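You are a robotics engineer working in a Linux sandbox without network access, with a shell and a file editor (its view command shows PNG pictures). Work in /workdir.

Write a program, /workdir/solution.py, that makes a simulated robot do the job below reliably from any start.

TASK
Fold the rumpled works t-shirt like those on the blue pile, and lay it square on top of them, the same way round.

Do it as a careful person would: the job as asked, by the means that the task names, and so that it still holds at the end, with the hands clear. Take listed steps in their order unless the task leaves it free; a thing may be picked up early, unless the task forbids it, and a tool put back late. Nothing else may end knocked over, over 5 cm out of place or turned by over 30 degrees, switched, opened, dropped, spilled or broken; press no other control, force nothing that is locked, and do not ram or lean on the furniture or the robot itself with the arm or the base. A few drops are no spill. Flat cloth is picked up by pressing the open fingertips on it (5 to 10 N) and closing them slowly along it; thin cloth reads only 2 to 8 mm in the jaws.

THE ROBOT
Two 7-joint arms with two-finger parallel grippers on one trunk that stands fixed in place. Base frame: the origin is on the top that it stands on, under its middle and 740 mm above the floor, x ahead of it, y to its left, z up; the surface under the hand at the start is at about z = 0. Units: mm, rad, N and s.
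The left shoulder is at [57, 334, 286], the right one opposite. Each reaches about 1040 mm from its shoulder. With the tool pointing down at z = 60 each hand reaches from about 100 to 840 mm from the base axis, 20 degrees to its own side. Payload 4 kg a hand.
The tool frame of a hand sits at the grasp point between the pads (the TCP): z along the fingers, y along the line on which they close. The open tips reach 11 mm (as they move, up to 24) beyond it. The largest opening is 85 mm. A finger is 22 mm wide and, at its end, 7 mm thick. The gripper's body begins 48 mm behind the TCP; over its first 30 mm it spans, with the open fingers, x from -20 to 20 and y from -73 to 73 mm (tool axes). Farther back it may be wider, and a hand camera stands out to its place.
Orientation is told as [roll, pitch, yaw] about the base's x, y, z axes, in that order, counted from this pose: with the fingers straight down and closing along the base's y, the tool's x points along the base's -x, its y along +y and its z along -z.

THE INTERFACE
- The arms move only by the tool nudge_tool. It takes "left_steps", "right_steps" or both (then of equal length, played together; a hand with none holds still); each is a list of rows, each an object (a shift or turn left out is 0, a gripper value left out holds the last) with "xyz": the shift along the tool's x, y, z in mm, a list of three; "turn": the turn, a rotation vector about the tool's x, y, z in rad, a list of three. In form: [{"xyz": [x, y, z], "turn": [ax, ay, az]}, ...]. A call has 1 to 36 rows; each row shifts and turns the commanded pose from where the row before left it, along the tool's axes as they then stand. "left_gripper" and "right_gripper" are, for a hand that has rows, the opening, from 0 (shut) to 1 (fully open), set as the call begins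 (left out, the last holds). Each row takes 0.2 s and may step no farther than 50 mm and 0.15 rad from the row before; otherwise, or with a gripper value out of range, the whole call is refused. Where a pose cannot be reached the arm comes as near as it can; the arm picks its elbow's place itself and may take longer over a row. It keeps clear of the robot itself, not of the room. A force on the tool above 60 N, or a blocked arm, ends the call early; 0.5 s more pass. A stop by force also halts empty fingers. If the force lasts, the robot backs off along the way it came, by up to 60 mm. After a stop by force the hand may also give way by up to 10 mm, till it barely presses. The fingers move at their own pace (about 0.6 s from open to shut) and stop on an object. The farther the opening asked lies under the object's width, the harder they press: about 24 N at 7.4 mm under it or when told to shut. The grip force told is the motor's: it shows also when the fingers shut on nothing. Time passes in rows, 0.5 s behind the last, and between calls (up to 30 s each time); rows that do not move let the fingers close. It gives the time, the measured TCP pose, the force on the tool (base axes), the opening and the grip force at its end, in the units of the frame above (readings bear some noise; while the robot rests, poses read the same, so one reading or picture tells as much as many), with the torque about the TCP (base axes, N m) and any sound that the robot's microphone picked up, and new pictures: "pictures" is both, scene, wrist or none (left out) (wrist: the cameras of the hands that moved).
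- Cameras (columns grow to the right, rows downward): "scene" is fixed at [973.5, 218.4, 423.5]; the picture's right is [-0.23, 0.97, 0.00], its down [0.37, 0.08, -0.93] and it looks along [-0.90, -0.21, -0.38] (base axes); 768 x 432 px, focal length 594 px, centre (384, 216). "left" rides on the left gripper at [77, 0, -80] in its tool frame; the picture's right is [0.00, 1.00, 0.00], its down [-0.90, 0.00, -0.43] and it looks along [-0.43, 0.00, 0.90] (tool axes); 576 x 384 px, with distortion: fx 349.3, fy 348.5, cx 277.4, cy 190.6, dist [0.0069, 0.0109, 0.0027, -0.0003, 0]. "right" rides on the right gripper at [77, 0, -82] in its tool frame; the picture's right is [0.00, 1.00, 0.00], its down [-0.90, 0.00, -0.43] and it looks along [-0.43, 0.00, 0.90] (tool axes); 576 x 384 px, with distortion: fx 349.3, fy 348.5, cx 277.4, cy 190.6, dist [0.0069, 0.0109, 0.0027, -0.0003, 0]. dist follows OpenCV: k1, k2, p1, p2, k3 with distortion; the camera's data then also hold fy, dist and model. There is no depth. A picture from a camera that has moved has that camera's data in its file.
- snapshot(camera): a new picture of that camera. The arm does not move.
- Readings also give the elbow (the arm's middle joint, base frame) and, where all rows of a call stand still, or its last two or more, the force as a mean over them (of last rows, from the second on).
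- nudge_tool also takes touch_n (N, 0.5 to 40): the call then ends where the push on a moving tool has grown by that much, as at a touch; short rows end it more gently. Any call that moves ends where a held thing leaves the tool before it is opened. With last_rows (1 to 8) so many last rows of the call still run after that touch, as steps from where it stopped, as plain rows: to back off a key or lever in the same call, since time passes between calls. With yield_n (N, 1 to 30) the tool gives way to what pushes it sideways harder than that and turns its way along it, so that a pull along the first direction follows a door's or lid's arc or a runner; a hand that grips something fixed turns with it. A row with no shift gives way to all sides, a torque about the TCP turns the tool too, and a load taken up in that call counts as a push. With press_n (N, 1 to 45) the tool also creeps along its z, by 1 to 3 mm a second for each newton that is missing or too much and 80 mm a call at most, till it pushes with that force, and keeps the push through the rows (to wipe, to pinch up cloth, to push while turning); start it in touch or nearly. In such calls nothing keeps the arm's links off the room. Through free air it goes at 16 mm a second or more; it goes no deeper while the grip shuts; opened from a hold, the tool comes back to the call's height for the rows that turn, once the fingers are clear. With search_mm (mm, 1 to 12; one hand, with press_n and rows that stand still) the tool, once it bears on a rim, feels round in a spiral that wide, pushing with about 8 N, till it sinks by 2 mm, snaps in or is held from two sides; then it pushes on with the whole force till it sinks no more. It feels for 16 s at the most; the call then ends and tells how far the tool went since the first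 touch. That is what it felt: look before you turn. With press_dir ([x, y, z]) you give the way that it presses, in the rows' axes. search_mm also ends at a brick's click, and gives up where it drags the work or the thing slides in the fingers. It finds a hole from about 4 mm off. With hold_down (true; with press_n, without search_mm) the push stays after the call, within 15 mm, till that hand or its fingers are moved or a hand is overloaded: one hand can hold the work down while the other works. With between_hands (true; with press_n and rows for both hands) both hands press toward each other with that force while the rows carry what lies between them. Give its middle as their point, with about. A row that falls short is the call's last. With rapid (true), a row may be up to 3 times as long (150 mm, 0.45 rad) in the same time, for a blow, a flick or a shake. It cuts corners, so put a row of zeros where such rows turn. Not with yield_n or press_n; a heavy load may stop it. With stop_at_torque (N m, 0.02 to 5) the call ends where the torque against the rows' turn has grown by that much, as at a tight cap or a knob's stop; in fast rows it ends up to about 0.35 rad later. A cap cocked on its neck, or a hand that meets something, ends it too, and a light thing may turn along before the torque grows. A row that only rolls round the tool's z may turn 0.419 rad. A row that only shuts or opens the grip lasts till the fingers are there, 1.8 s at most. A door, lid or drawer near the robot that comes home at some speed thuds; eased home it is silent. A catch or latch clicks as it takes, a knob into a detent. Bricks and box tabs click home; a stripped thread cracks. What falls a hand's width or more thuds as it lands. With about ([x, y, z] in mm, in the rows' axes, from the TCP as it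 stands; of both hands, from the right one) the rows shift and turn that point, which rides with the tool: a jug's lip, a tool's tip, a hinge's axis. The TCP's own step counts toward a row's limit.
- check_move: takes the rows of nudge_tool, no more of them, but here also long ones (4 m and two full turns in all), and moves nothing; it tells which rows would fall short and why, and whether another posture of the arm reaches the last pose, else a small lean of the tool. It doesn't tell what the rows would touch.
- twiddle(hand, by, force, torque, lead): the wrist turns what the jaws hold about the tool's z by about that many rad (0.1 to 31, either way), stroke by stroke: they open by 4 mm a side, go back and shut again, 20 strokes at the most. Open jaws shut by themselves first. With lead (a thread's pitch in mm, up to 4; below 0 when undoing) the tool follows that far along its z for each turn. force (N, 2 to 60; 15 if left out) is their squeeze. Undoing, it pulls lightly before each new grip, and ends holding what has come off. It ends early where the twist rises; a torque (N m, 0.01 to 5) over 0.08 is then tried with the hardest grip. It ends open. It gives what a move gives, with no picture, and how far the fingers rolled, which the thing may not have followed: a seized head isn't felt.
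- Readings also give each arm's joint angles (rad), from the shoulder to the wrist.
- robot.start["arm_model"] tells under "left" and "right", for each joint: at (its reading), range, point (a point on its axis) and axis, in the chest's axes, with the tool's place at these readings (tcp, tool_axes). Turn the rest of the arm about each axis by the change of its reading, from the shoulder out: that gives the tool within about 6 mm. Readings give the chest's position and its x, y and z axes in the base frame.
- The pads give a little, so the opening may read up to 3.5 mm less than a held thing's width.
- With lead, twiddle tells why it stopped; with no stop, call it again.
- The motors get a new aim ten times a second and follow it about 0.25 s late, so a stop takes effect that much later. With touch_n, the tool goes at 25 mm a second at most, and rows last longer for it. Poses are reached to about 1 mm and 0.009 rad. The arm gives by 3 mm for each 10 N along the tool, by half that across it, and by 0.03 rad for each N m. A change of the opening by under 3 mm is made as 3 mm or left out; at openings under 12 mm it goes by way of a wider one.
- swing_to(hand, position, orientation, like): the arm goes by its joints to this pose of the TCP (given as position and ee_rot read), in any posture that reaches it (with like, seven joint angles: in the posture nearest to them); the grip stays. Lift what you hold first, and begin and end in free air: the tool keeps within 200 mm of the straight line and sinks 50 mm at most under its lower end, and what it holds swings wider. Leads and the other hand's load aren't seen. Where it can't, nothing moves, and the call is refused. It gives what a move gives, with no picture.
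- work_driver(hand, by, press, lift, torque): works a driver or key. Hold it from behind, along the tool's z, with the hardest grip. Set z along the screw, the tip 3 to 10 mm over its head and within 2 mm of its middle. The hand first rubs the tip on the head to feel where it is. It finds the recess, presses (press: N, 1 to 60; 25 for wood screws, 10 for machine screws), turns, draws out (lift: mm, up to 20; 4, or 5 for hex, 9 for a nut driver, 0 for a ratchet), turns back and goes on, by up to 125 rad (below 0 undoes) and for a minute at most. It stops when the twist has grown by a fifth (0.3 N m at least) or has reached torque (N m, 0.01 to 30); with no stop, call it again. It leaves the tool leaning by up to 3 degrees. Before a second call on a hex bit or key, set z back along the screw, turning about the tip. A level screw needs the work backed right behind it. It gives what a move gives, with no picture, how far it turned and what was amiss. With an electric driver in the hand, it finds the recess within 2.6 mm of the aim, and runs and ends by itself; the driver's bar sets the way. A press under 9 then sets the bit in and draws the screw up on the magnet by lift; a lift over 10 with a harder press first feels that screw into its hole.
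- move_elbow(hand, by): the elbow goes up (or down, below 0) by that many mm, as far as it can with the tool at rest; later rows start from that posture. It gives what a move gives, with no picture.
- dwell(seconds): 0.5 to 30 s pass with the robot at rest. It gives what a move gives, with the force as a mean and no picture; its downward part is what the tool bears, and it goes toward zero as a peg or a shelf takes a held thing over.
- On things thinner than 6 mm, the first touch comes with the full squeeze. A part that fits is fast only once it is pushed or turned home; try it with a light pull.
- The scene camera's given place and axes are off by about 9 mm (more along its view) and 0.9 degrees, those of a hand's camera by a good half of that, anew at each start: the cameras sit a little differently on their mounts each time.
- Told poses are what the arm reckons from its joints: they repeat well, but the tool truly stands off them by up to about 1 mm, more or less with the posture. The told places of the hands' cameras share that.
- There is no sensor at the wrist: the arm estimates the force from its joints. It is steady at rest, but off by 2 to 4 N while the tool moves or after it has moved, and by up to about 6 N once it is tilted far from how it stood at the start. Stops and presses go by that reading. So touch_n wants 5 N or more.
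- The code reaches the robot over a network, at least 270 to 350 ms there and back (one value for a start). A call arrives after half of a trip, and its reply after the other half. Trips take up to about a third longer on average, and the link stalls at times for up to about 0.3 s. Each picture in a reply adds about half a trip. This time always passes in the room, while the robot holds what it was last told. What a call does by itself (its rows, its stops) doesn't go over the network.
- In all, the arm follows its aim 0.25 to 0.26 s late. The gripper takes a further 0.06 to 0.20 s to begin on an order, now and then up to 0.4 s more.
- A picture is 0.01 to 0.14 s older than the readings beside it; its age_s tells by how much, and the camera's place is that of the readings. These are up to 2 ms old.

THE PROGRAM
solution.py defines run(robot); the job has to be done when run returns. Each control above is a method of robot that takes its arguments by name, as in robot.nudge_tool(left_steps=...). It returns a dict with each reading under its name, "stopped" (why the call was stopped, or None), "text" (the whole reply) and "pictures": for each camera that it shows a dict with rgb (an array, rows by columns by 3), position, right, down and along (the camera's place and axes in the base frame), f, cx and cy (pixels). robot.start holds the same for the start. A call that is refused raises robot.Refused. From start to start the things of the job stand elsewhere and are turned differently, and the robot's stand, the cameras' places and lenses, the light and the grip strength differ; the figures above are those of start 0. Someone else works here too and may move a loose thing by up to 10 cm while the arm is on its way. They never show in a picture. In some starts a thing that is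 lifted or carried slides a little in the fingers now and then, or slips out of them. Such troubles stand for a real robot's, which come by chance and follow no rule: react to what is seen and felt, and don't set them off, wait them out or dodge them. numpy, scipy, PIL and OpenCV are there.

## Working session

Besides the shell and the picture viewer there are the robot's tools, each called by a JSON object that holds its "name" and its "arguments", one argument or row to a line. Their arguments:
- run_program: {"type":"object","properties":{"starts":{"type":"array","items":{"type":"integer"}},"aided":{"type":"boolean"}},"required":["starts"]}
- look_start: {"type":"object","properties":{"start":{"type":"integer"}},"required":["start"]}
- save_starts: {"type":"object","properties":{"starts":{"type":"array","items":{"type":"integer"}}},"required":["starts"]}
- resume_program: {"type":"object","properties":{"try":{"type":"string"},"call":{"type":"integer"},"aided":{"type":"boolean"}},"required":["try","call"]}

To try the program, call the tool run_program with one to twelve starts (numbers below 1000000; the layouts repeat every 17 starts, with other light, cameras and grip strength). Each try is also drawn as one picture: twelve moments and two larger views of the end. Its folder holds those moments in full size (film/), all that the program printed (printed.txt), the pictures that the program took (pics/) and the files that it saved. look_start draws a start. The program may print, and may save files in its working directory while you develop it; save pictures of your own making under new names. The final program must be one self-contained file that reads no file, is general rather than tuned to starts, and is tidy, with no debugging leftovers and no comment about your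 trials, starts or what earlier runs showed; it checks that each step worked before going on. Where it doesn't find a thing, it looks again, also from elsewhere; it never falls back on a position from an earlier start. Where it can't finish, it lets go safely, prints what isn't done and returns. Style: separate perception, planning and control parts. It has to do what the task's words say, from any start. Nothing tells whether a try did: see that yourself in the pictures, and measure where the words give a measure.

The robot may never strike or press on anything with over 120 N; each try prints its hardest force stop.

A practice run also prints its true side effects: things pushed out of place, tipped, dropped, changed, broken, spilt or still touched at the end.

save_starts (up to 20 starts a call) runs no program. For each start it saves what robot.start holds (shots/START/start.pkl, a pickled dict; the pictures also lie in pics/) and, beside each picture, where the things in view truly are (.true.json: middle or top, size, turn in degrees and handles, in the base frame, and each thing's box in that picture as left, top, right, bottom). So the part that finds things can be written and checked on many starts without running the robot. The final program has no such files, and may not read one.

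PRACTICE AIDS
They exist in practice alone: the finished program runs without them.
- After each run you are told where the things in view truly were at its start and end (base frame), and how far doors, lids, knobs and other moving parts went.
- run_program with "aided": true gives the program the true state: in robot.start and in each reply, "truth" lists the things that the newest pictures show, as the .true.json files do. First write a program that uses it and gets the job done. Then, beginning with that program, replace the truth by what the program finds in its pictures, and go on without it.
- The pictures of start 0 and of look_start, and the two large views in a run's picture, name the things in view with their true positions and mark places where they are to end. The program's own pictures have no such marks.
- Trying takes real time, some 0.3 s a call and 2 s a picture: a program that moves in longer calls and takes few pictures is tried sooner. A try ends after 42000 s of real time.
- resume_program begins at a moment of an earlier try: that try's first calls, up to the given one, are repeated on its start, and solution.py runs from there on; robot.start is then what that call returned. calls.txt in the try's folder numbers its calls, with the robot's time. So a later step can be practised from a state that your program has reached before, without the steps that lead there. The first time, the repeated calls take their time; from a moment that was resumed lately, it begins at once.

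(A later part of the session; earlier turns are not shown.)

```bash
cd /workdir; cat src/f_job.py; cat dev.py var.py air.py show.sh view.py; ls runs
```

```text
# ======================================================================================
# The job
# ======================================================================================

ATTEMPTS = 3
SURVEY_Y = {"left": 360.0, "right": -80.0}
SURVEY = ((400, 470, 270, 0), (540, 470, 180, CAMERA_TILT), (400, 470, 90, 0), (340, 685, 180, 0))
OPEN = dict.fromkeys(HANDS, FULL_OPENING)


class Job:
    def __init__(self, robot):
        self.arms = Arms(robot)
        self.mount = {}
        self.pile = None
        self.shirt_middle = np.array([400.0, 0.0])

    def view(self, hand):
        return View(self.arms.reply["pictures"][hand], self.mount[hand])

    def survey(self):
        """Look round with both hands, set their cameras right and find the pile."""
        pictures = {hand: [self.arms.reply["pictures"][hand]] for hand in HANDS}
        for hand in HANDS:
            self.arms.swing(hand, pose_at([400, 330 * SIDE[hand]], 400 - TIP))
        for x, z, yaw, tilt in SURVEY:
            poses = {hand: [camera_pose(np.array([x, SURVEY_Y[hand], z]), yaw, tilt)] for hand in HANDS}
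            self.arms.move(poses, rest=1, opening=OPEN, pictures=True)
            for hand in HANDS:
                pictures[hand].append(self.arms.reply["pictures"][hand])
        self.mount = {hand: calibrate(pictures[hand]) for hand in HANDS}
        outline = find_pile(self.view("left"), 30.0)
        for middle in ((430, 450), (430, 600), (520, 300)):
            self.arms.travel({"left": viewpoint(middle if outline is None else outline.middle)}, pictures=True)
            outline = find_pile(self.view("left"), 30.0)
            if outline is not None and outline.whole:
                others = [View(picture, self.mount["left"]) for picture in pictures["left"][1:]]
                z = surface_height(self.view("left"), others, outline)
                self.pile = Panel(find_pile(self.view("left"), z) or outline, z)
                return
        raise Unfinished("the pile of folded shirts was not found")

    def look(self, z):
        """The outline of the shirt on the table, seen whole; the pile is measured anew meanwhile."""
        for elsewhere in ((400, 0), (400, -200), (520, -80), (330, -80)):
            above = {"left": viewpoint(self.pile.outline.middle), "right": viewpoint(self.shirt_middle)}
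            self.arms.travel(above, opening=OPEN, pictures=True)
            pile = find_pile(self.view("left"), self.pile.z)
            if pile is not None and pile.whole:
                self.pile = Panel(pile, self.pile.z)
            outlines = find_outlines(self.view("right"), z, without=self.pile.footprint(12))
            if not outlines:
                self.shirt_middle = np.array(elsewhere, float)
                continue
            self.shirt_middle = (outlines[0].points.min(0) + outlines[0].points.max(0)) / 2
            if outlines[0].whole:
                return outlines[0]
        if not outlines:
            raise Unfinished("the shirt was not found")
        return outlines[0]

    def take(self, grips, outline, z, height=100):
        """Pinch the cloth; False, with the hands open, if it has been moved or a hand came up empty."""
        above = {hand: grips[hand].above(hand, height) for hand in reversed(HANDS) if hand in grips}
        self.arms.travel(above, opening=dict.fromkeys(grips, FULL_OPENING), pictures=True)
        if not all(still_there(self.view(hand), outline, grip.point, z) for hand, grip in grips.items()):
            return False
        if self.arms.pinch(grips):
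            return True
        self.arms.release(grips)
        return False

    def lay(self, lay):
        """Hang the pinched sheet up and lay it down; if a hand loses it on the way up, it is put back."""
        hands = list(lay.down[0])
        back = {hand: raised(self.arms.pose[hand], 15)[None] for hand in hands}
        for stage in lay.lift:
            held = self.arms.carry(stage, rest=3 if stage is lay.lift[-1] else 0)
            for hand, path in stage.items():
                done = 1 + int(np.argmin(self.arms.offsets(hand, path)))
                back[hand] = np.vstack([path[:done][::-1], back[hand]])
            if not held:
                self.arms.carry(back)
                self.arms.release(hands)
                return False
        held = all([self.arms.carry(stage) for stage in lay.down])
        self.arms.release(hands, lay.away)
        return held

    def fold_in_half(self):
        for _ in range(2 * ATTEMPTS):
            outline = self.look(3.0)
            hem = find_hem(outline)
            if hem is None:
                raise Unfinished("the corners of the hem do not show")
            bunch = find_outlines(self.view("right"), 25.0, without=self.pile.footprint(12))[0]
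            rim = find_neck(bunch, hem)
            if rim is not None:
                grips = neck_grip(rim, hem)
                lay = plan_neck(grips["right"], hem)
                if self.take(grips, bunch, 25.0, height=160):
                    self.lay(lay)
                continue
            grips = hem_grips(hem)
            lay = plan_half_fold(grips, self.pile)
            if self.take(grips, outline, 3.0) and self.lay(lay):
                self.shirt_middle = np.mean([path[-1, :2] for path in lay.down[-1].values()], axis=0) + [100, 0]
                return
        raise Unfinished("the shirt could not be hung up by its hem")

    def fold_first_side(self):
        for _ in range(ATTEMPTS):
            sheet = Panel(self.look(8.0), 8.0)
            if abs(sheet.length - folded_size(self.pile)[0]) > 60 or abs(sheet.width - SHIRT_WIDTH) > 70:
                raise Unfinished("the half fold did not come out square")
            grips = side_grips(sheet)
            lay = plan_first_side(sheet, grips, self.pile)
            if self.take(grips, sheet.outline, sheet.z) and self.lay(lay):
                return
        raise Unfinished("the first side could not be turned over")

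    def lay_on_pile(self):
        for _ in range(ATTEMPTS):
            sheet = Panel(self.look(12.0), 12.0)
            grips = crease_grips(sheet)
            lay = plan_last_drape(sheet, grips, self.pile)
            if self.take(grips, sheet.outline, sheet.z) and self.lay(lay):
                return
        raise Unfinished("the shirt could not be laid on the pile")

    def inspect(self):
        self.arms.travel({"right": pose_at([400, -100], 250)})
        self.arms.travel({"left": viewpoint(self.pile.outline.middle)}, opening={"left": FULL_OPENING}, pictures=True)

    def do(self):
        self.survey()
        self.fold_in_half()
        self.fold_first_side()
        self.lay_on_pile()
        self.inspect()


def run(robot):
    job = Job(robot)
    try:
        job.do()
    except (Unfinished, robot.Refused) as trouble:
        print("Not done: the shirt is not folded on the pile;", trouble)

# ---------------- development only ----------------
import sys, time, contextlib, traceback, pickle
sys.path.insert(0,'/workdir')
import lib
np.set_printoptions(suppress=True, precision=1, linewidth=200)
TUNE=dict(lag_h=99,near_1=138,deep_1=42,unrolls=25,near_2=30,far_2=32,in_2=16,open_2=56,lag_2=55,rest_2=20,pitch_2=20,clear=175)
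#VARIANTS
def _truth(reply):
    t=reply.get('truth'); t=t.get('things',t) if isinstance(t,dict) else t
    for u in t or []:
        if u['name']=='works t-shirt': return u
class Spy:
    def __init__(s,robot): s.r=robot; s.start=robot.start; s.Refused=robot.Refused; s.n=0
    def log(s,name,l,kw):
        s.n+=1; rows=len(kw.get('left_steps') or kw.get('right_steps') or [])
        who=[f.name for f in traceback.extract_stack()[:-2] if f.name in vars(Job) or f.name in vars(Arms)]
        print('%d %s[%d] t=%.1f %s'%(s.n,'.'.join(who[1:-1]),rows,l['t'],time.strftime('%H:%M:%S')),l['stopped'] or '',*['| %s %s F%d w%.1f e%s q%s'%(h[0],np.round(l[h+'_position']).astype(int).tolist(),l[h+'_wrist_force'][2],l[h+'_grip_width'],np.round(l[h+'_elbow']).astype(int).tolist(),','.join('%d'%(10*v) for v in l[h+'_joint angles'])) for h in HANDS])
        for k in l:
            if not (k.startswith('left_') or k.startswith('right_') or 'joints allow' in k or k in ('t','text','stopped','truth','pictures','chest position','chest axes','arm_model','stops so far')): print('    !!',k,l[k])
        u=_truth(l)
        if u and kw.get('pictures'): print('      cloth',np.array(u['own_corners']).astype(int).tolist(),'neck',u['neck'],'top',u['top_z'],'c',u['centre'],'size',u.get('size'))
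        return l
    def nudge_tool(s,**kw): return s.log('nudge',s.r.nudge_tool(**kw),kw)
    def swing_to(s,**kw):
        try: return s.log('swing',s.r.swing_to(**kw),kw)
        except s.Refused as e: print('    !! swing refused',kw['hand'],np.round(kw['position']),e); raise
    def __getattr__(s,k): return getattr(s.r,k)
_Panel=Panel.__init__
def _panel(s,o,z):
    _Panel(s,o,z); lg=None if o.logo is None else s.local(o.logo)
    print('      panel z%.0f deg %.1f collar %.0f fold %.0f len %.0f left %.0f right %.0f w %.0f neck %.0f logo'%(z,s.heading,s.collar,s.fold,s.length,s.left,s.right,s.width,s.neck),lg,'full %.2f'%o.fullness,o.whole)
Panel.__init__=_panel
_still=still_there
def still_there(*a):
    r=_still(*a)
    if not r: print('      NOT STILL THERE',a[2])
    return r or TRUST
TRUST=True
_fol=Arms.follow
def _follow(s,rows):
    for h,poses in rows.items():
        p,R=s.measured(h); e=p-tool_centre(poses[-1]); a=np.degrees((rotation(poses[-1]).inv()*R).magnitude())
        if np.linalg.norm(e)>3 or a>1: print('      OFF',h,e,'%.1f deg'%a,poses[-1])
    return _fol(s,rows)
Arms.follow=_follow
_run=run
def run(robot):
    with open('log.txt','w',buffering=1) as f, contextlib.redirect_stdout(f):
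        try:
            u=_truth(robot.start)
            if u:
                k=min(lib.CENTRES,key=lambda k:np.hypot(lib.CENTRES[k][0]-u['centre'][0],lib.CENTRES[k][1]-u['centre'][1])); TUNE.update(VARIANTS.get(k,{})); print('layout',k,VARIANTS.get(k))
            _run(Spy(robot))
        except Exception: traceback.print_exc(file=f)
    L=open('log.txt').read().splitlines(); print(*[l[:160] for l in L if 'OFF' in l or '!!' in l or 'Not done' in l or 'Error' in l][:2],L[-1][:150],sep='\n')

VARIANTS={}
_carry=Arms.carry
def _carry2(s,paths,rest=0):
    s.robot.want='scene' if len(paths)>1 else None
    r=_carry(s,paths,rest); s.robot.want=None
    return r
Arms.carry=_carry2
Spy.want=None
def _nudge(s,**kw):
    if s.want and not kw.get('pictures'): kw['pictures']=s.want
    return s.log('nudge',s.r.nudge_tool(**kw),kw)
Spy.nudge_tool=_nudge
_inspect=Job.inspect
def _insp(s):
    _inspect(s)
    for z in (s.pile.z,s.pile.z+14):
        o=find_outlines(s.view('left'),z)[0]; Panel(o,z)
    s.arms.travel({'left':camera_pose(np.array([s.pile.outline.middle[0]-30,s.pile.outline.middle[1],480.]))},pictures=True)
    s.arms.robot.snapshot(camera='scene')
Job.inspect=_insp

# air run: the cloth is never touched; later outlines are made up
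VARIANTS={}
_play=Arms.play
def _airplay(s,rows,opening=None,pictures=False):
    rows={h:np.c_[p[:,:2],np.maximum(p[:,2],95),p[:,3:]] for h,p in rows.items()}
    return _play(s,rows,opening,pictures and (len(s.__dict__.setdefault('np',[]))<7) and not s.np.append(1))
Arms.play=_airplay
Arms.holding=lambda s,h:True
def fake(poly,logo=None):
    m=np.zeros(MAP.shape[:2],np.uint8); P=np.array(poly,float); cv2.fillPoly(m,[np.round(np.c_[(P[:,1]-MAP_Y[0])/CELL,(P[:,0]-MAP_X[0])/CELL]).astype(np.int32)],1)
    o=Outline(m,np.ones_like(m,bool),np.zeros(m.shape+(3,),np.uint8)); o.logo=logo; return o
def fake_half(pile):
    xf=min(600,pile.place(pile.fold,pile.neck)[0]+25); xn=xf-364; m=min(-50,pile.outline.points[:,1].min()-305)-6
    return Panel(fake(np.array([(xn,78),(xn+60,243),(xn+110,243),(xn+130,275),(xf-80,275),(xf-80,243),(xf,243),(xf,-240),(xf-80,-240),(xf-80,-285),(xn+130,-285),(xn+60,-240),(xn,-78)])+[0,m]),8.)
def fake_flipped(pile):
    xf=min(600,pile.place(pile.fold,pile.neck)[0]+25); xn=xf-364; m=min(-50,pile.outline.points[:,1].min()-305)+25
    return Panel(fake(np.array([(xn,78),(xn+30,116),(xf,116),(xf,-240),(xf-80,-240),(xf-80,-285),(xn+130,-285),(xn+60,-240),(xn,-78)])+[0,m]),12.)
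def _do(s):
    s.survey(); A=s.arms
    def take(grips,h=100):
        A.travel({hand: grips[hand].above(hand,h) for hand in ('right','left') if hand in grips}); A.pinch(grips); print('      grips',*[g.pose(hand) for hand,g in grips.items()])
    def look(m): A.travel({"left": viewpoint(s.pile.outline.middle), "right": viewpoint(m)})
    o=s.look(3.); hem=find_hem(o); print('hem',hem,o.whole)
    g=hem_grips(hem); take(g); s.lay(plan_half_fold(g,s.pile))
    sh=fake_half(s.pile); look(sh.outline.middle); g=side_grips(sh); take(g); s.lay(plan_first_side(sh,g,s.pile))
    sh=fake_flipped(s.pile); look(sh.outline.middle); g=crease_grips(sh); take(g); s.lay(plan_last_drape(sh,g,s.pile)); s.inspect()
Job.do=_do
#!/bin/bash
# show.sh run starts... : rows = after H, after flip, final
r=$1; shift; python3 - $r "$@" <<'P'
import sys,glob,re,cv2,numpy as np,view,lib
r=sys.argv[1]; cols=[]
for k in sys.argv[2:]:
    d=f'runs/{r}_start{k}'; R=[f for f in sorted(glob.glob(d+'/pics/*_right.png')) if view.load(f)['position'][2]>600]
    Lf=[f for f in sorted(glob.glob(d+'/pics/*_left.png')) if view.load(f)['position'][2]>600]
    m=re.search(r'layout (\d+)',open(d+'/log.txt').read()); lay=int(m.group(1)) if m else int(k)%17
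    E,PY=lib.EDGE[lay],lib.PILEY[lay]; ims=[]
    for f,box,z,res in ((R[-2],(170,660,-420,260),8,2.56),(R[-1],(170,660,-420,260),12,2.56),(Lf[-1],(E-430,E+30,PY-200,PY+200),55,1.505)):
        im=view.grid(view.ortho(view.load(f),box,res,z),box,res)
        if z==55:
            c=np.array([[E-208.5+a*181,PY+b*141] for a,b in ((1,1),(1,-1),(-1,-1),(-1,1))]); cv2.polylines(im,[np.c_[(box[3]-c[:,1])/res,(box[1]-c[:,0])/res].round().astype(np.int32)],True,(255,0,0),1)
        cv2.putText(im,k,(30,im.shape[0]-6),0,0.5,(255,0,0),1); ims.append(im[:,:265])
    cols.append(np.vstack(ims))
cv2.imwrite('tmp/m.png',np.hstack(cols)[:,:,::-1])
P
import numpy as np, cv2, json, sys, glob, os
def load(f):
    p=json.load(open(f.replace('.png','.json'))); p={k:(np.array(v) if isinstance(v,list) else v) for k,v in p.items()}
    p['rgb']=cv2.imread(f)[:,:,::-1].copy(); return p
def project(p,X):
    d=np.asarray(X,float)-p['position']; z=d@p['along']; z=np.where(z>1,z,np.nan); x=d@p['right']/z; y=d@p['down']/z
    if 'dist' in p:
        k1,k2,p1,p2,k3=p['dist']; r=x*x+y*y; g=1+r*(k1+r*(k2+r*k3))
        x,y=x*g+2*p1*x*y+p2*(r+2*x*x), y*g+p1*(r+2*y*y)+2*p2*x*y
    return np.stack([p['cx']+p['f']*x,p['cy']+p.get('fy',p['f'])*y],-1)
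def ortho(p,box=(-100,800,-850,850),res=2.,z=0):
    xs=np.arange(box[1],box[0],-res); ys=np.arange(box[3],box[2],-res)
    X,Y=np.meshgrid(xs,ys,indexing='ij'); uv=np.nan_to_num(project(p,np.stack([X,Y,np.full_like(X,z)],-1)),nan=-99).astype(np.float32)
    return cv2.remap(p['rgb'],uv[...,0],uv[...,1],cv2.INTER_CUBIC)
def grid(im,box,res,st=100):
    im=im.copy(); o=im.copy()
    for x in range(int(np.ceil(box[0]/st))*st,int(box[1]),st):
        r=int(round((box[1]-x)/res)); cv2.line(o,(0,r),(im.shape[1],r),(255,255,0),1); cv2.putText(im,str(x),(2,r-2),0,0.4,(255,0,0),1)
    for y in range(int(np.ceil(box[2]/st))*st,int(box[3]),st):
        c=int(round((box[3]-y)/res)); cv2.line(o,(c,0),(c,im.shape[0]),(255,255,0),1); cv2.putText(im,str(y),(c+2,12),0,0.4,(255,0,0),1)
    return cv2.addWeighted(im,0.75,o,0.25,0)
if __name__=='__main__':
    # view.py x0,x1,y0,y1 res z cols files
    box=[float(v) for v in sys.argv[1].split(',')]; res=float(sys.argv[2]); z=float(sys.argv[3]); cols=int(sys.argv[4])
    ims=[]
    for f in sys.argv[5:]:
        im=grid(ortho(load(f),box,res,z),box,res); cv2.putText(im,'/'.join(f.split('/')[-3::2]),(40,im.shape[0]-6),0,0.45,(255,0,0),1); ims.append(im)
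    while len(ims)%cols: ims.append(ims[0]*0)
    cv2.imwrite('/workdir/tmp/m.png',np.vstack([np.hstack(ims[i:i+cols]) for i in range(0,len(ims),cols)])[:,:,::-1])
002_start1
003_start2
004_start2
005_start2
006_start0
006_start2
006_start3
006_start5
007_start0
007_start10
007_start14
007_start2
007_start3
007_start5
007_start6
007_start8
008_start0
008_start11
008_start15
008_start3
008_start5
008_start9
009_start0
009_start10
009_start11
009_start14
009_start15
009_start16
009_start2
009_start3
009_start5
009_start6
009_start8
009_start9
010_start0
010_start1
010_start12
010_start13
010_start15
010_start16
010_start3
010_start4
010_start5
010_start7
010_start8
010_start9
011_start0
011_start1
011_start11
011_start12
011_start13
011_start14
011_start16
011_start3
011_start4
011_start7
011_start8
011_start9
012_start0
012_start12
012_start3
012_start4
012_start9
013_start0
013_start1
013_start12
013_start13
013_start4
013_start8
013_start9
014_start0
014_start1
014_start12
014_start13
014_start16
014_start3
014_start4
014_start5
014_start6
014_start7
014_start8
014_start9
015_start0
015_start13
015_start3
015_start4
015_start8
015_start9
```

```bash
cd /workdir; ./show.sh 015 0 9 13 3 4 8; ls runs/015_start9 runs/015_start9/pics; cat runs/015_start9/log.txt | cut -c1-260
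```

```text
runs/015_start9:
calls.txt
film
film.png
log.txt
pics
printed.txt
solution.py

runs/015_start9/pics:
000_left.json
000_left.png
000_right.json
000_right.png
000_scene.json
000_scene.png
005_left.json
005_left.png
005_right.json
005_right.png
006_left.json
006_left.png
006_right.json
006_right.png
008_left.json
008_left.png
008_right.json
008_right.png
009_left.json
009_left.png
009_right.json
009_right.png
012_left.json
012_left.png
016_left.json
016_left.png
016_right.json
016_right.png
019_right.json
019_right.png
030_left.json
030_left.png
030_right.json
030_right.png
035_left.json
035_left.png
035_right.json
035_right.png
041_scene.json
041_scene.png
042_scene.json
042_scene.png
043_scene.json
043_scene.png
044_scene.json
044_scene.png
050_left.json
050_left.png
050_right.json
050_right.png
054_left.json
054_left.png
054_right.json
054_right.png
060_scene.json
060_scene.png
061_scene.json
061_scene.png
066_left.json
066_left.png
066_right.json
066_right.png
070_left.json
070_left.png
070_right.json
070_right.png
076_scene.json
076_scene.png
077_scene.json
077_scene.png
078_scene.json
078_scene.png
079_scene.json
079_scene.png
080_scene.json
080_scene.png
086_left.json
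086_left.png
088_left.json
088_left.png
089_scene.json
089_scene.png
layout 9 None
1 survey[0] t=8.6 10:43:22  | l [400, 330, 400] F-1 w85.2 e[86, 334, 706] q0,0,0,14,0,15,0 | r [374, -40, 291] F0 w85.2 e[166, -258, 687] q6,3,-1,15,0,12,23
2 survey[0] t=16.4 10:43:38  | l [400, 330, 400] F-1 w85.2 e[86, 334, 706] q0,0,0,14,0,15,0 | r [400, -330, 400] F1 w85.2 e[84, -332, 706] q1,0,1,15,0,15,0
3 survey.move[13] t=19.9 10:43:47  | l [400, 325, 364] F1 w85.2 e[118, 320, 703] q2,1,-1,16,4,15,-20 | r [400, -114, 363] F2 w85.2 e[102, -325, 705] q2,0,0,16,-4,12,14
      cloth [[263, 238, 2], [362, -250, 2], [418, 39, 34], [512, 74, 28]] neck [161.0, 91.0, 2.0] top 49.0 c [366.0, 43.0, 12.0] size None
4 survey.move[13] t=23.8 10:43:56  | l [462, 360, 389] F-1 w85.2 e[149, 343, 697] q0,2,0,13,0,15,0 | r [463, -80, 389] F1 w85.2 e[191, -234, 674] q6,3,1,11,0,16,-4
      cloth [[263, 238, 2], [362, -250, 2], [418, 39, 34], [512, 74, 28]] neck [161.0, 91.0, 2.0] top 49.0 c [366.0, 43.0, 12.0] size None
5 survey.move[13] t=27.6 10:44:04  | l [399, 394, 364] F-1 w85.2 e[132, 373, 698] q-4,1,0,15,-3,16,21 | r [400, -46, 364] F0 w85.2 e[168, -125, 637] q11,5,4,10,1,18,-22
      cloth [[263, 238, 2], [362, -250, 2], [418, 39, 34], [512, 74, 28]] neck [161.0, 91.0, 2.0] top 49.0 c [366.0, 43.0, 12.0] size None
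6 survey.move[12] t=31.3 10:44:12  | l [305, 360, 580] F-2 w85.2 e[-56, 238, 680] q-7,-3,-1,13,-2,17,4 | r [305, -80, 579] F1 w85.2 e[65, -334, 707] q13,0,1,10,4,18,-9
      cloth [[263, 238, 2], [362, -250, 2], [418, 39, 34], [512, 74, 28]] neck [161.0, 91.0, 2.0] top 49.0 c [366.0, 43.0, 12.0] size None
7 survey.travel[0] t=35.4 10:44:21  | l [279, 519, 566] F0 w85.2 e[8, 289, 701] q-7,-1,2,12,-2,18,8 | r [305, -80, 579] F1 w85.2 e[65, -333, 707] q13,0,1,10,4,18,-9
8 survey.travel.move[2] t=36.7 10:44:24  | l [279, 519, 566] F0 w85.2 e[7, 288, 701] q-7,-1,2,12,-2,18,8 | r [305, -80, 579] F1 w85.2 e[65, -333, 707] q13,0,1,10,4,18,-9
      cloth [[263, 238, 2], [362, -250, 2], [418, 39, 34], [512, 74, 28]] neck [161.0, 91.0, 2.0] top 49.0 c [366.0, 43.0, 12.0] size None
      panel z30 deg 0.9 collar 207 fold 563 len 356 left 655 right 378 w 276 neck 516 logo [445.2 518.2] full 0.94 True
9 fold_in_half.look.travel[0] t=40.1 10:44:32  | l [279, 524, 566] F0 w85.2 e[11, 292, 702] q-7,-1,2,12,-2,18,8 | r [305, -80, 579] F1 w85.2 e[65, -333, 707] q13,0,1,10,4,18,-9
10 fold_in_half.look.travel[0] t=41.7 10:44:34  | l [279, 524, 566] F0 w85.2 e[11, 292, 702] q-7,-1,2,12,-2,18,8 | r [281, 0, 565] F2 w85.2 e[79, -265, 701] q13,1,1,9,3,19,-10
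11 fold_in_half.look.travel.move[2] t=42.9 10:44:37  | l [279, 524, 566] F0 w85.2 e[11, 292, 702] q-7,-1,2,12,-2,18,8 | r [281, 0, 565] F2 w85.2 e[79, -265, 701] q13,1,1,9,3,19,-10
      cloth [[263, 238, 2], [362, -250, 2], [418, 39, 34], [512, 74, 28]] neck [161.0, 91.0, 2.0] top 49.0 c [366.0, 43.0, 12.0] size None
      panel z30 deg 0.9 collar 207 fold 563 len 356 left 654 right 378 w 276 neck 517 logo [445.2 517.8] full 0.94 True
12 fold_in_half.take.travel[0] t=47.1 10:44:45  | l [279, 524, 566] F0 w85.2 e[11, 292, 702] q-7,-1,2,12,-2,18,8 | r [171, 72, 190] F2 w85.2 e[113, -182, 676] q12,3,0,17,0,9,-11
13 fold_in_half.take.travel.move[2] t=48.3 10:44:48  | l [279, 524, 566] F0 w85.2 e[11, 292, 702] q-7,-1,2,12,-2,18,8 | r [171, 72, 190] F2 w85.2 e[113, -182, 676] q12,3,0,17,0,9,-11
      cloth [[263, 238, 2], [362, -250, 2], [418, 39, 34], [512, 74, 28]] neck [161.0, 91.0, 2.0] top 49.0 c [366.0, 43.0, 12.0] size None
14 fold_in_half.take.pinch.move[6] t=50.6 10:45:16  | l [279, 524, 566] F0 w85.2 e[11, 292, 702] q-7,-1,2,12,-2,18,8 | r [171, 72, 30] F0 w85.2 e[138, -78, 614] q12,6,0,19,0,5,-11
15 fold_in_half.take.pinch[1] t=53.3 10:47:14  | l [279, 524, 566] F0 w85.2 e[11, 292, 702] q-7,-1,2,12,-2,18,8 | r [171, 71, 31] F2 w16.8 e[138, -79, 614] q12,6,0,19,0,5,-11
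16 fold_in_half.take.pinch[1] t=54.9 10:48:45  | l [279, 524, 566] F0 w85.2 e[11, 292, 702] q-7,-1,2,12,-2,18,8 | r [171, 72, 32] F3 w8.1 e[137, -79, 615] q12,6,0,19,0,5,-11
17 fold_in_half.lay.carry.move[10] t=57.9 10:51:45  | l [279, 524, 566] F0 w85.2 e[11, 292, 702] q-7,-1,2,12,-2,18,8 | r [455, 129, 123] F1 w8.1 e[273, -92, 560] q8,8,0,11,0,11,-6
18 fold_in_half.lay.release[5] t=60.0 10:53:35  | l [279, 524, 566] F0 w85.2 e[11, 292, 702] q-7,-1,2,12,-2,18,8 | r [455, 129, 213] F0 w30.0 e[259, -109, 583] q8,7,0,9,0,13,-6
19 fold_in_half.look.travel[0] t=61.0 10:54:20  | l [279, 524, 566] F0 w85.2 e[11, 292, 702] q-7,-1,2,12,-2,18,8 | r [455, 129, 213] F0 w30.0 e[259, -108, 583] q8,7,0,9,0,13,-6
20 fold_in_half.look.travel[0] t=63.9 10:54:27  | l [279, 524, 566] F0 w85.2 e[11, 292, 702] q-7,-1,2,12,-2,18,8 | r [270, 8, 570] F1 w30.0 e[89, -242, 696] q13,2,1,7,2,20,-10
21 fold_in_half.look.travel.move[2] t=65.5 10:54:32  | l [279, 524, 566] F0 w85.2 e[11, 292, 702] q-7,-1,2,12,-2,18,8 | r [270, 8, 570] F2 w85.2 e[89, -240, 696] q13,2,1,7,2,20,-10
      cloth [[268, 248, 2], [331, -243, 2], [439, 59, 31], [511, 69, 28]] neck [502.0, 182.0, 22.0] top 68.0 c [429.0, 65.0, 19.0] size None
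      panel z30 deg 0.9 collar 207 fold 562 len 356 left 654 right 378 w 276 neck 517 logo [444.8 517.8] full 0.94 True
22 fold_in_half.take.travel[0] t=74.6 10:54:46  | l [279, 524, 566] F0 w85.2 e[11, 292, 702] q-7,-1,2,12,-2,18,8 | r [344, -221, 121] F0 w85.2 e[179, -296, 688] q3,3,0,22,0,6,12
23 fold_in_half.take.travel[0] t=79.1 10:54:54  | l [286, 231, 122] F1 w85.2 e[148, 280, 694] q5,2,0,23,1,6,7 | r [344, -221, 121] F1 w85.2 e[180, -296, 688] q3,3,0,22,0,6,12
24 fold_in_half.take.travel.move[2] t=80.3 10:54:58  | l [286, 231, 122] F1 w85.2 e[148, 280, 694] q5,2,0,23,1,6,7 | r [344, -221, 121] F1 w85.2 e[180, -296, 688] q3,3,0,22,0,6,12
      cloth [[268, 248, 2], [331, -243, 2], [439, 59, 31], [511, 69, 28]] neck [502.0, 182.0, 22.0] top 68.0 c [429.0, 65.0, 19.0] size None
25 fold_in_half.take.pinch.move[5] t=82.6 10:55:23  | l [286, 232, 24] F4 w50.4 e[246, 203, 641] q6,5,1,24,2,2,6 | r [344, -221, 22] F4 w50.4 e[278, -255, 638] q3,5,0,23,0,2,12
26 fold_in_half.take.pinch[1] t=84.3 10:57:02  | l [288, 230, 26] F10 w18.0 e[243, 206, 644] q6,5,1,24,2,2,6 | r [346, -220, 26] F11 w16.5 e[276, -259, 640] q3,5,0,23,0,2,12
      OFF left [ 1.4 -0.8  4.1] 0.7 deg [285.6 236.4 -15.3  97.3   0.    8. ]
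      OFF right [2.2 0.8 4.7] 1.0 deg [ 344.  -221.2  -17.   277.3    0.     0. ]
27 fold_in_half.take.pinch[1] t=86.0 10:58:46  | l [287, 230, 27] F6 w3.6 e[244, 206, 644] q6,5,0,24,2,2,6 | r [346, -220, 26] F10 w3.6 e[276, -259, 640] q3,5,0,23,0,2,12
      OFF right [2.  0.9 2.9] 0.5 deg [ 344.  -221.2  -15.   277.3    0.     0. ]
28 fold_in_half.lay.carry.move[11] t=89.0 11:01:14  | l [380, 174, 402] F-1 w3.3 e[39, 347, 706] q4,0,-1,16,1,13,9 | r [378, -276, 401] F0 w3.6 e[-20, -367, 697] q3,-2,0,17,1,12,12
      cloth [[386, 189, 373], [384, -286, 379], [393, -23, 21], [456, -2, 13]] neck [441.0, 106.0, 7.0] top 394.0 c [389.0, -13.0, 116.0] size None
29 fold_in_half.lay.carry.move[16] t=93.3 11:03:43  | l [219, 178, 722] F0 w3.6 e[-32, 413, 688] q6,-2,-6,9,7,19,7 | r [219, -276, 721] F0 w3.6 e[-135, -405, 651] q3,-5,-2,10,3,18,11
      cloth [[242, 190, 702], [237, -286, 706], [316, -293, 172], [283, 206, 166]] neck [236.0, -53.0, 67.0] top 717.0 c [250.0, -51.0, 374.0] size None
30 fold_in_half.lay.carry.move[15] t=97.5 11:05:59  | l [576, 175, 312] F0 w3.3 e[224, 264, 668] q4,4,1,13,0,12,12 | r [576, -276, 312] F1 w3.3 e[209, -295, 678] q2,3,2,14,0,11,15
      cloth [[580, 189, 282], [580, -286, 289], [456, -294, 1], [454, 145, 1]] neck [263.0, -60.0, 2.0] top 301.0 c [506.0, -59.0, 64.0] size None
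31 fold_in_half.lay.carry.move[11] t=100.8 11:08:13  | l [303, 175, 43] F0 w3.3 e[230, 220, 655] q6,5,0,23,0,2,9 | r [305, -274, 43] F0 w3.3 e[244, -254, 657] q4,4,1,24,0,2,13
      cloth [[302, 189, 14], [304, -286, 21], [446, -299, 1], [438, 144, 1]] neck [249.0, -63.0, 2.0] top 34.0 c [436.0, -59.0, 9.0] size None
32 fold_in_half.lay.release[5] t=103.4 11:09:17  | l [294, 175, 133] F-3 w30.0 e[139, 276, 696] q6,2,0,22,0,6,9 | r [296, -274, 133] F0 w30.3 e[134, -296, 699] q4,1,2,23,0,6,12
33 fold_first_side.look.travel[0] t=108.0 11:09:25  | l [279, 524, 566] F-2 w30.0 e[12, 294, 702] q-7,-1,2,12,-2,18,8 | r [296, -274, 133] F1 w30.3 e[135, -296, 699] q4,1,2,23,0,6,12
34 fold_first_side.look.travel[0] t=115.8 11:09:38  | l [279, 524, 566] F-3 w30.0 e[12, 295, 702] q-7,-1,2,12,-2,18,8 | r [282, -50, 565] F2 w30.3 e[71, -317, 706] q11,0,0,10,4,18,-10
35 fold_first_side.look.travel.move[2] t=117.6 11:09:44  | l [279, 524, 566] F-1 w85.2 e[12, 294, 702] q-7,-1,2,12,-2,18,8 | r [282, -50, 565] F2 w85.2 e[71, -317, 706] q11,0,0,10,4,18,-10
      cloth [[283, 182, 2], [282, -277, 3], [446, -299, 1], [438, 144, 1]] neck [249.0, -62.0, 2.0] top 35.0 c [436.0, -59.0, 8.0] size None
      panel z30 deg 1.0 collar 208 fold 564 len 356 left 653 right 377 w 276 neck 515 logo [445.9 516.8] full 0.95 True
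      panel z8 deg 1.5 collar 236 fold 592 len 356 left 165 right -303 w 468 neck -66 logo None full 0.85 True
36 fold_first_side.take.travel[0] t=121.4 11:09:50  | l [279, 524, 566] F-1 w85.2 e[12, 294, 702] q-7,-1,2,12,-2,18,8 | r [370, 166, 121] F1 w85.2 e[229, -74, 574] q10,8,0,12,0,11,-9
37 fold_first_side.take.travel[0] t=126.0 11:09:58  | l [559, 171, 121] F0 w85.2 e[317, 255, 611] q3,6,0,14,0,9,-3 | r [370, 166, 121] F0 w85.2 e[229, -74, 574] q10,8,0,12,0,11,-9
38 fold_first_side.take.travel.move[2] t=127.3 11:10:02  | l [559, 171, 122] F-1 w85.2 e[316, 256, 611] q3,6,0,14,0,9,-3 | r [370, 166, 121] F0 w85.2 e[229, -74, 574] q10,8,0,12,0,11,-9
      cloth [[283, 182, 2], [282, -277, 3], [446, -299, 1], [438, 144, 1]] neck [249.0, -62.0, 2.0] top 35.0 c [436.0, -59.0, 8.0] size None
39 fold_first_side.take.pinch.move[5] t=129.6 11:10:24  | l [559, 170, 25] F6 w56.7 e[360, 242, 567] q3,8,0,15,0,7,-3 | r [370, 166, 24] F5 w56.4 e[247, -44, 531] q10,9,0,13,0,8,-9
      OFF left [ 0.2 -0.6  3.1] 0.1 deg [559.1 171.  -16.4 181.5   0.    0. ]
40 fold_first_side.take.pinch[1] t=131.3 11:11:29  | l [562, 168, 29] F9 w18.3 e[359, 245, 570] q2,8,0,15,0,7,-3 | r [372, 166, 27] F11 w16.5 e[247, -45, 533] q10,9,0,13,0,8,-9
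      OFF left [ 2.5 -3.3  7.1] 1.0 deg [559.1 171.  -16.4 181.5   0.    0. ]
      OFF right [2.1 0.1 5.7] 0.2 deg [369.7 165.9 -16.4 181.5   0.    0. ]
41 fold_first_side.take.pinch[1] t=132.3 11:12:16  | l [561, 169, 28] F19 w18.9 e[359, 244, 569] q2,8,0,15,0,7,-3 | r [371, 167, 27] F17 w16.5 e[246, -44, 533] q10,9,0,13,0,8,-9
      OFF left [ 2.3 -2.   6.6] 0.7 deg [559.1 171.  -16.4 181.5   0.    0. ]
      OFF right [1.6 1.1 5.4] 0.3 deg [369.7 165.9 -16.4 181.5   0.    0. ]
42 fold_first_side.take.pinch[1] t=133.9 11:13:40  | l [561, 171, 28] F18 w3.9 e[359, 242, 569] q3,8,0,15,0,7,-3 | r [371, 167, 27] F14 w8.4 e[246, -45, 534] q10,9,0,13,0,8,-9
      OFF left [1.5 0.4 3.7] 0.3 deg [559.1 171.  -13.2 181.5   0.    0. ]
43 fold_first_side.lay.carry.move[8] t=136.3 11:15:21  | l [563, 12, 47] F1 w3.6 e[359, 161, 529] q5,9,0,11,0,10,-5 | r [370, 1, 50] F2 w4.5 e[232, -142, 621] q8,6,0,19,0,4,-8
      cloth [[315, 54, 41], [295, -262, 3], [457, -292, 1], [405, 71, 32]] neck [254.0, -51.0, 2.0] top 55.0 c [443.0, -71.0, 13.0] size None
      OFF left [-2.5  2.7 -9.4] 0.8 deg [563.5   7.7  18.  181.5   1.5   2.5]
      OFF right [-1.4 -0.1 -6.1] 0.3 deg [374.1   2.6  18.  181.5  -1.8  -4.9]
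44 fold_first_side.lay.carry.move[1] t=137.6 11:16:11  | l [565, 9, 56] F-1 w3.6 e[356, 161, 533] q5,9,0,11,0,10,-5 | r [371, 1, 56] F1 w4.5 e[229, -143, 623] q8,6,0,18,0,5,-8
      cloth [[316, 54, 43], [295, -262, 3], [457, -292, 1], [406, 70, 33]] neck [254.0, -51.0, 2.0] top 58.0 c [444.0, -72.0, 13.0] size None
45 fold_first_side.lay.release[5] t=140.1 11:17:27  | l [565, -16, 146] F-2 w29.7 e[334, 160, 556] q5,8,0,10,0,12,-5 | r [371, -24, 146] F2 w30.3 e[188, -205, 667] q8,4,0,18,0,7,-8
46 lay_on_pile.look.travel[0] t=145.4 11:17:43  | l [279, 523, 567] F0 w29.7 e[10, 295, 702] q-7,-1,2,12,-2,18,8 | r [371, -23, 146] F1 w30.3 e[188, -204, 666] q8,4,0,18,0,7,-8
47 lay_on_pile.look.travel[0] t=149.6 11:17:51  | l [279, 523, 566] F0 w29.7 e[10, 295, 702] q-7,-1,2,12,-2,18,8 | r [284, -76, 564] F2 w30.3 e[59, -342, 706] q10,0,-1,11,4,18,-10
48 lay_on_pile.look.travel.move[2] t=151.4 11:17:56  | l [279, 523, 566] F0 w85.2 e[10, 295, 702] q-7,-1,2,12,-2,18,8 | r [284, -76, 564] F2 w85.2 e[60, -342, 706] q10,0,-1,11,4,18,-10
      cloth [[313, 51, 39], [295, -262, 3], [457, -292, 1], [407, 76, 30]] neck [255.0, -50.0, 2.0] top 53.0 c [444.0, -70.0, 12.0] size None
      panel z30 deg 1.0 collar 208 fold 564 len 356 left 653 right 377 w 275 neck 515 logo [446.5 516.4] full 0.94 True
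      panel z12 deg 2.7 collar 241 fold 597 len 357 left 53 right -291 w 344 neck -58 logo None full 0.80 True
49 lay_on_pile.take.travel[0] t=156.7 11:18:06  | l [279, 523, 566] F0 w85.2 e[10, 295, 702] q-7,-1,2,12,-2,18,8 | r [314, 72, 125] F1 w85.2 e[193, -137, 635] q9,5,0,16,0,8,-9
50 lay_on_pile.take.travel[0] t=161.8 11:18:14  | l [563, 62, 125] F0 w85.2 e[322, 195, 587] q4,7,0,13,0,10,-5 | r [314, 72, 125] F1 w85.2 e[193, -137, 635] q9,5,0,16,0,8,-9
51 lay_on_pile.take.travel.move[2] t=163.1 11:18:18  | l [563, 62, 125] F0 w85.2 e[322, 195, 587] q4,7,0,13,0,10,-5 | r [314, 72, 125] F0 w85.2 e[193, -137, 635] q9,5,0,16,0,8,-9
      cloth [[313, 51, 39], [295, -262, 3], [457, -292, 1], [407, 76, 30]] neck [255.0, -50.0, 2.0] top 53.0 c [444.0, -70.0, 12.0] size None
52 lay_on_pile.take.pinch.move[5] t=165.4 11:18:44  | l [564, 60, 29] F6 w57.3 e[355, 178, 545] q4,9,0,13,0,8,-5 | r [314, 72, 28] F8 w56.7 e[222, -89, 591] q9,7,0,17,0,6,-9
      OFF left [ 0.9 -1.7  4.1] 0.6 deg [563.   62.  -12.8 182.7   0.    0. ]
      OFF right [ 0.1 -0.1  3.3] 0.3 deg [313.9  72.1 -12.8 182.7   0.    0. ]
53 lay_on_pile.take.pinch[1] t=167.1 11:19:48  | l [566, 60, 34] F12 w19.5 e[354, 180, 547] q4,9,0,13,0,8,-5 | r [316, 73, 33] F15 w18.9 e[221, -92, 593] q9,7,0,17,0,6,-9
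      OFF left [ 2.7 -1.7  8.5] 0.7 deg [563.   62.  -12.8 182.7   0.    0. ]
      OFF right [1.8 1.  7.4] 0.3 deg [313.9  72.1 -12.8 182.7   0.    0. ]
54 lay_on_pile.take.pinch[1] t=168.1 11:20:32  | l [566, 60, 33] F22 w20.1 e[355, 180, 546] q4,9,0,13,0,8,-5 | r [316, 73, 32] F28 w19.2 e[222, -91, 592] q9,7,0,17,0,6,-9
      OFF left [ 2.6 -1.8  7.4] 0.8 deg [563.   62.  -12.8 182.7   0.    0. ]
      OFF right [1.7 1.  6.5] 0.5 deg [313.9  72.1 -12.8 182.7   0.    0. ]
55 lay_on_pile.take.pinch[1] t=169.8 11:22:00  | l [565, 61, 33] F17 w8.1 e[354, 179, 546] q4,9,0,13,0,8,-5 | r [316, 74, 31] F21 w8.1 e[222, -92, 593] q9,7,0,17,0,6,-9
      OFF left [ 1.9 -1.2  4.7] 0.4 deg [563.   62.   -9.6 182.7   0.    0. ]
      OFF right [1.6 2.4 3. ] 0.5 deg [313.9  72.1  -9.6 182.7   0.    0. ]
56 lay_on_pile.lay.carry.move[11] t=172.8 11:24:13  | l [561, 67, 387] F-2 w7.2 e[271, 243, 640] q4,5,0,8,0,16,-4 | r [314, 62, 388] F-1 w7.2 e[130, -263, 695] q8,2,0,13,-1,13,-8
      cloth [[312, 63, 362], [290, 42, 10], [422, -62, 2], [409, 70, 386]] neck [261.0, 77.0, 236.0] top 405.0 c [443.0, 57.0, 220.0] size None
      OFF left [ 0.2 -0.4 -8.7] 1.0 deg [563.   62.  357.9 181.3   7.8  -3. ]
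      OFF right [ 0.1 -0.8 -6.7] 0.5 deg [313.9  72.1 357.9 181.3 -14.    0.2]
57 lay_on_pile.lay.carry.move[1] t=174.1 11:25:04  | l [561, 67, 395] F-2 w7.2 e[266, 246, 643] q4,5,0,8,0,16,-4 | r [314, 63, 394] F1 w7.2 e[128, -265, 696] q8,2,0,13,-1,13,-8
      cloth [[312, 64, 368], [292, 44, 16], [421, -59, 2], [408, 71, 392]] neck [262.0, 77.0, 242.0] top 411.0 c [445.0, 57.0, 227.0] size None
58 lay_on_pile.lay.carry.move[17] t=178.5 11:28:11  | l [509, 497, 544] F0 w7.2 e[127, 352, 701] q-2,1,1,9,0,15,3 | r [280, 465, 530] F0 w6.9 e[214, -87, 593] q10,7,-2,5,-4,9,-9
      cloth [[274, 484, 512], [257, 469, 166], [388, 515, 50], [388, 427, 392]] neck [225.0, 489.0, 392.0] top 543.0 c [408.0, 493.0, 364.0] size None
59 lay_on_pile.lay.carry.move[9] t=181.5 11:30:14  | l [517, 637, 323] F0 w7.2 e[214, 389, 673] q-3,3,2,13,1,11,4 | r [274, 610, 305] F2 w6.9 e[221, 20, 456] q11,11,-3,5,-4,3,-7
      cloth [[271, 632, 290], [255, 580, 41], [388, 518, 40], [387, 598, 162]] neck [220.0, 656.0, 172.0] top 316.0 c [406.0, 634.0, 167.0] size None
60 lay_on_pile.lay.carry.move[10] t=184.6 11:32:34  | l [525, 407, 91] F2 w7.2 e[308, 287, 623] q1,6,2,18,2,6,-2 | r [281, 401, 90] F0 w6.0 e[216, -4, 501] q11,10,0,9,-3,7,-9
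      cloth [[251, 435, 41], [255, 580, 41], [388, 517, 40], [386, 496, 42]] neck [226.0, 537.0, 43.0] top 96.0 c [408.0, 520.0, 54.0] size None
61 lay_on_pile.lay.release[5] t=187.2 11:33:59  | l [524, 398, 182] F-1 w30.0 e[255, 295, 657] q2,4,2,17,2,9,-1 | r [281, 390, 180] F0 w30.0 e[203, -29, 543] q11,9,0,9,-3,9,-9
62 inspect.travel[0] t=190.1 11:34:09  | l [524, 398, 181] F-1 w30.0 e[255, 295, 657] q2,4,2,17,2,9,-1 | r [400, -100, 288] F2 w30.0 e[154, -273, 692] q5,2,0,16,0,12,-5
63 inspect.travel.move[2] t=191.3 11:34:11  | l [524, 398, 181] F-1 w30.0 e[255, 295, 657] q2,4,2,17,2,9,-1 | r [400, -100, 288] F2 w30.0 e[154, -272, 692] q5,2,0,16,0,12,-5
64 inspect.travel[0] t=195.5 11:34:17  | l [279, 524, 566] F0 w30.0 e[11, 293, 702] q-7,-1,2,12,-2,18,8 | r [400, -100, 288] F2 w30.0 e[154, -273, 692] q5,2,0,16,0,12,-5
65 inspect.travel.move[2] t=197.3 11:34:22  | l [279, 524, 566] F0 w85.2 e[11, 293, 702] q-7,-1,2,12,-2,18,8 | r [400, -100, 288] F2 w30.0 e[154, -273, 692] q5,2,0,16,0,12,-5
      cloth [[251, 435, 41], [255, 580, 41], [388, 517, 40], [386, 496, 41]] neck [226.0, 539.0, 41.0] top 90.0 c [408.0, 520.0, 53.0] size None
      panel z30 deg -0.9 collar 189 fold 563 len 374 left 686 right 382 w 304 neck 531 logo [449.3 544.4] full 0.92 True
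      panel z44 deg -0.9 collar 193 fold 557 len 364 left 684 right 385 w 299 neck 531 logo [446.7 544.3] full 0.91 True
66 travel[0] t=200.6 11:34:29  | l [318, 523, 374] F0 w85.2 e[-11, 282, 698] q-6,-2,2,19,-3,11,10 | r [400, -100, 288] F2 w30.0 e[154, -273, 692] q5,2,0,16,0,12,-5
67 travel.move[2] t=201.8 11:34:32  | l [318, 524, 374] F0 w85.2 e[-11, 282, 698] q-6,-2,2,19,-3,11,10 | r [400, -100, 288] F2 w30.0 e[154, -273, 692] q5,2,0,16,0,12,-5
      cloth [[251, 435, 41], [255, 580, 41], [388, 517, 40], [386, 496, 41]] neck [226.0, 539.0, 41.0] top 90.0 c [408.0, 520.0, 53.0] size None
```

View /workdir/tmp/m.png

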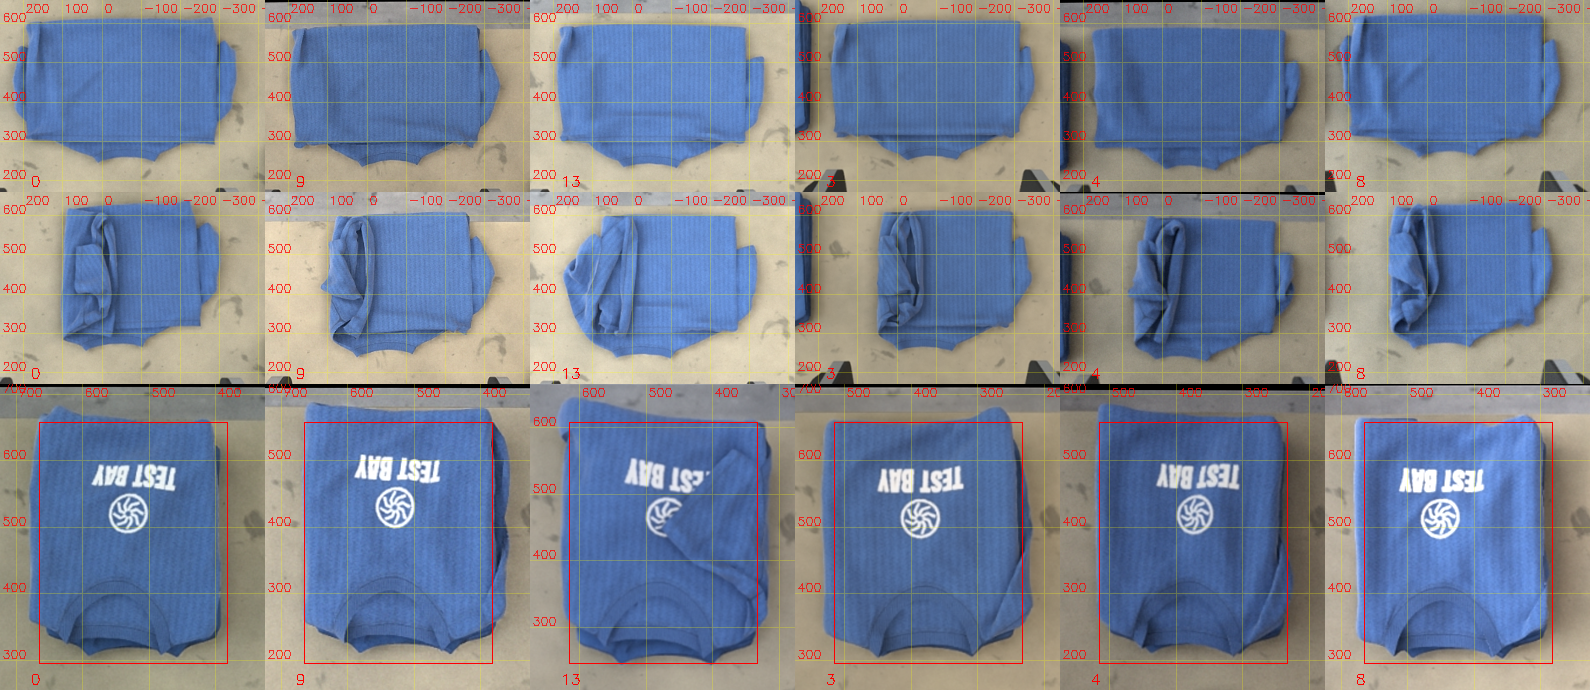

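View /workdir/start0/pics/000_scene.png

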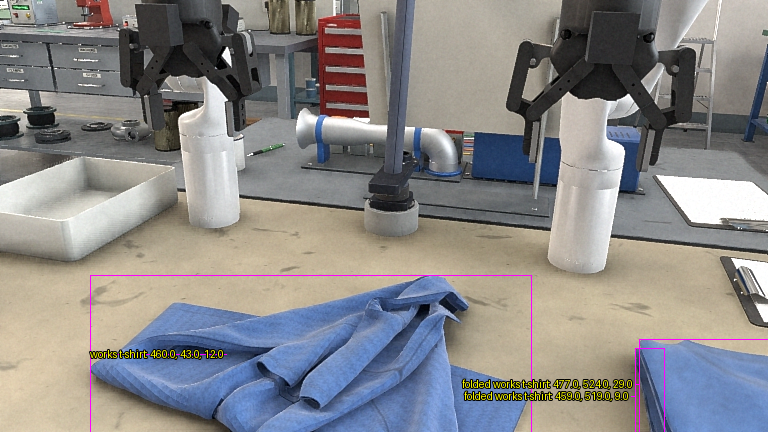

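```bash
cd /workdir; cat mont.py nth.sh; for k in 0 9 13 3 4 8; do ls runs/015_start$k/pics/*_scene.png | sed -n 2,5p | tr '\n' ' '; echo; done
```

```text
import sys,glob,os
from PIL import Image, ImageDraw
def mont(files,out,cols=3,w=576):
    ims=[Image.open(f).convert('RGB') for f in files]
    ims=[i.resize((w,int(i.height*w/i.width))) for i in ims]
    h=max(i.height for i in ims); rows=(len(ims)+cols-1)//cols
    W=Image.new('RGB',(w*cols,h*rows))
    for k,(i,f) in enumerate(zip(ims,files)):
        ImageDraw.Draw(i).text((3,3),os.path.basename(f),fill=(255,255,0))
        W.paste(i,(k%cols*w,k//cols*h))
    W.save(out)
if __name__=='__main__':
    mont(sys.argv[3:],'/workdir/tmp/m.png',int(sys.argv[1]),int(sys.argv[2]))
#!/bin/bash
# nth.sh run cam index starts...
r=$1; c=$2; n=$3; shift 3
for k in "$@"; do ls runs/${r}_start$k/pics/*_$c.png | sed -n ${n}p; done
runs/015_start0/pics/044_scene.png runs/015_start0/pics/045_scene.png runs/015_start0/pics/046_scene.png runs/015_start0/pics/047_scene.png 
runs/015_start9/pics/041_scene.png runs/015_start9/pics/042_scene.png runs/015_start9/pics/043_scene.png runs/015_start9/pics/044_scene.png 
runs/015_start13/pics/040_scene.png runs/015_start13/pics/041_scene.png runs/015_start13/pics/042_scene.png runs/015_start13/pics/043_scene.png 
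runs/015_start3/pics/043_scene.png runs/015_start3/pics/044_scene.png runs/015_start3/pics/045_scene.png runs/015_start3/pics/046_scene.png 
runs/015_start4/pics/047_scene.png runs/015_start4/pics/048_scene.png runs/015_start4/pics/049_scene.png runs/015_start4/pics/050_scene.png 
runs/015_start8/pics/043_scene.png runs/015_start8/pics/044_scene.png runs/015_start8/pics/045_scene.png runs/015_start8/pics/046_scene.png 
```

```bash
cd /workdir; python3 mont.py 3 560 $(for k in 0 9 13 3; do ls runs/015_start$k/pics/*_scene.png | sed -n 2,4p; done)
```

```text
(no output)
```

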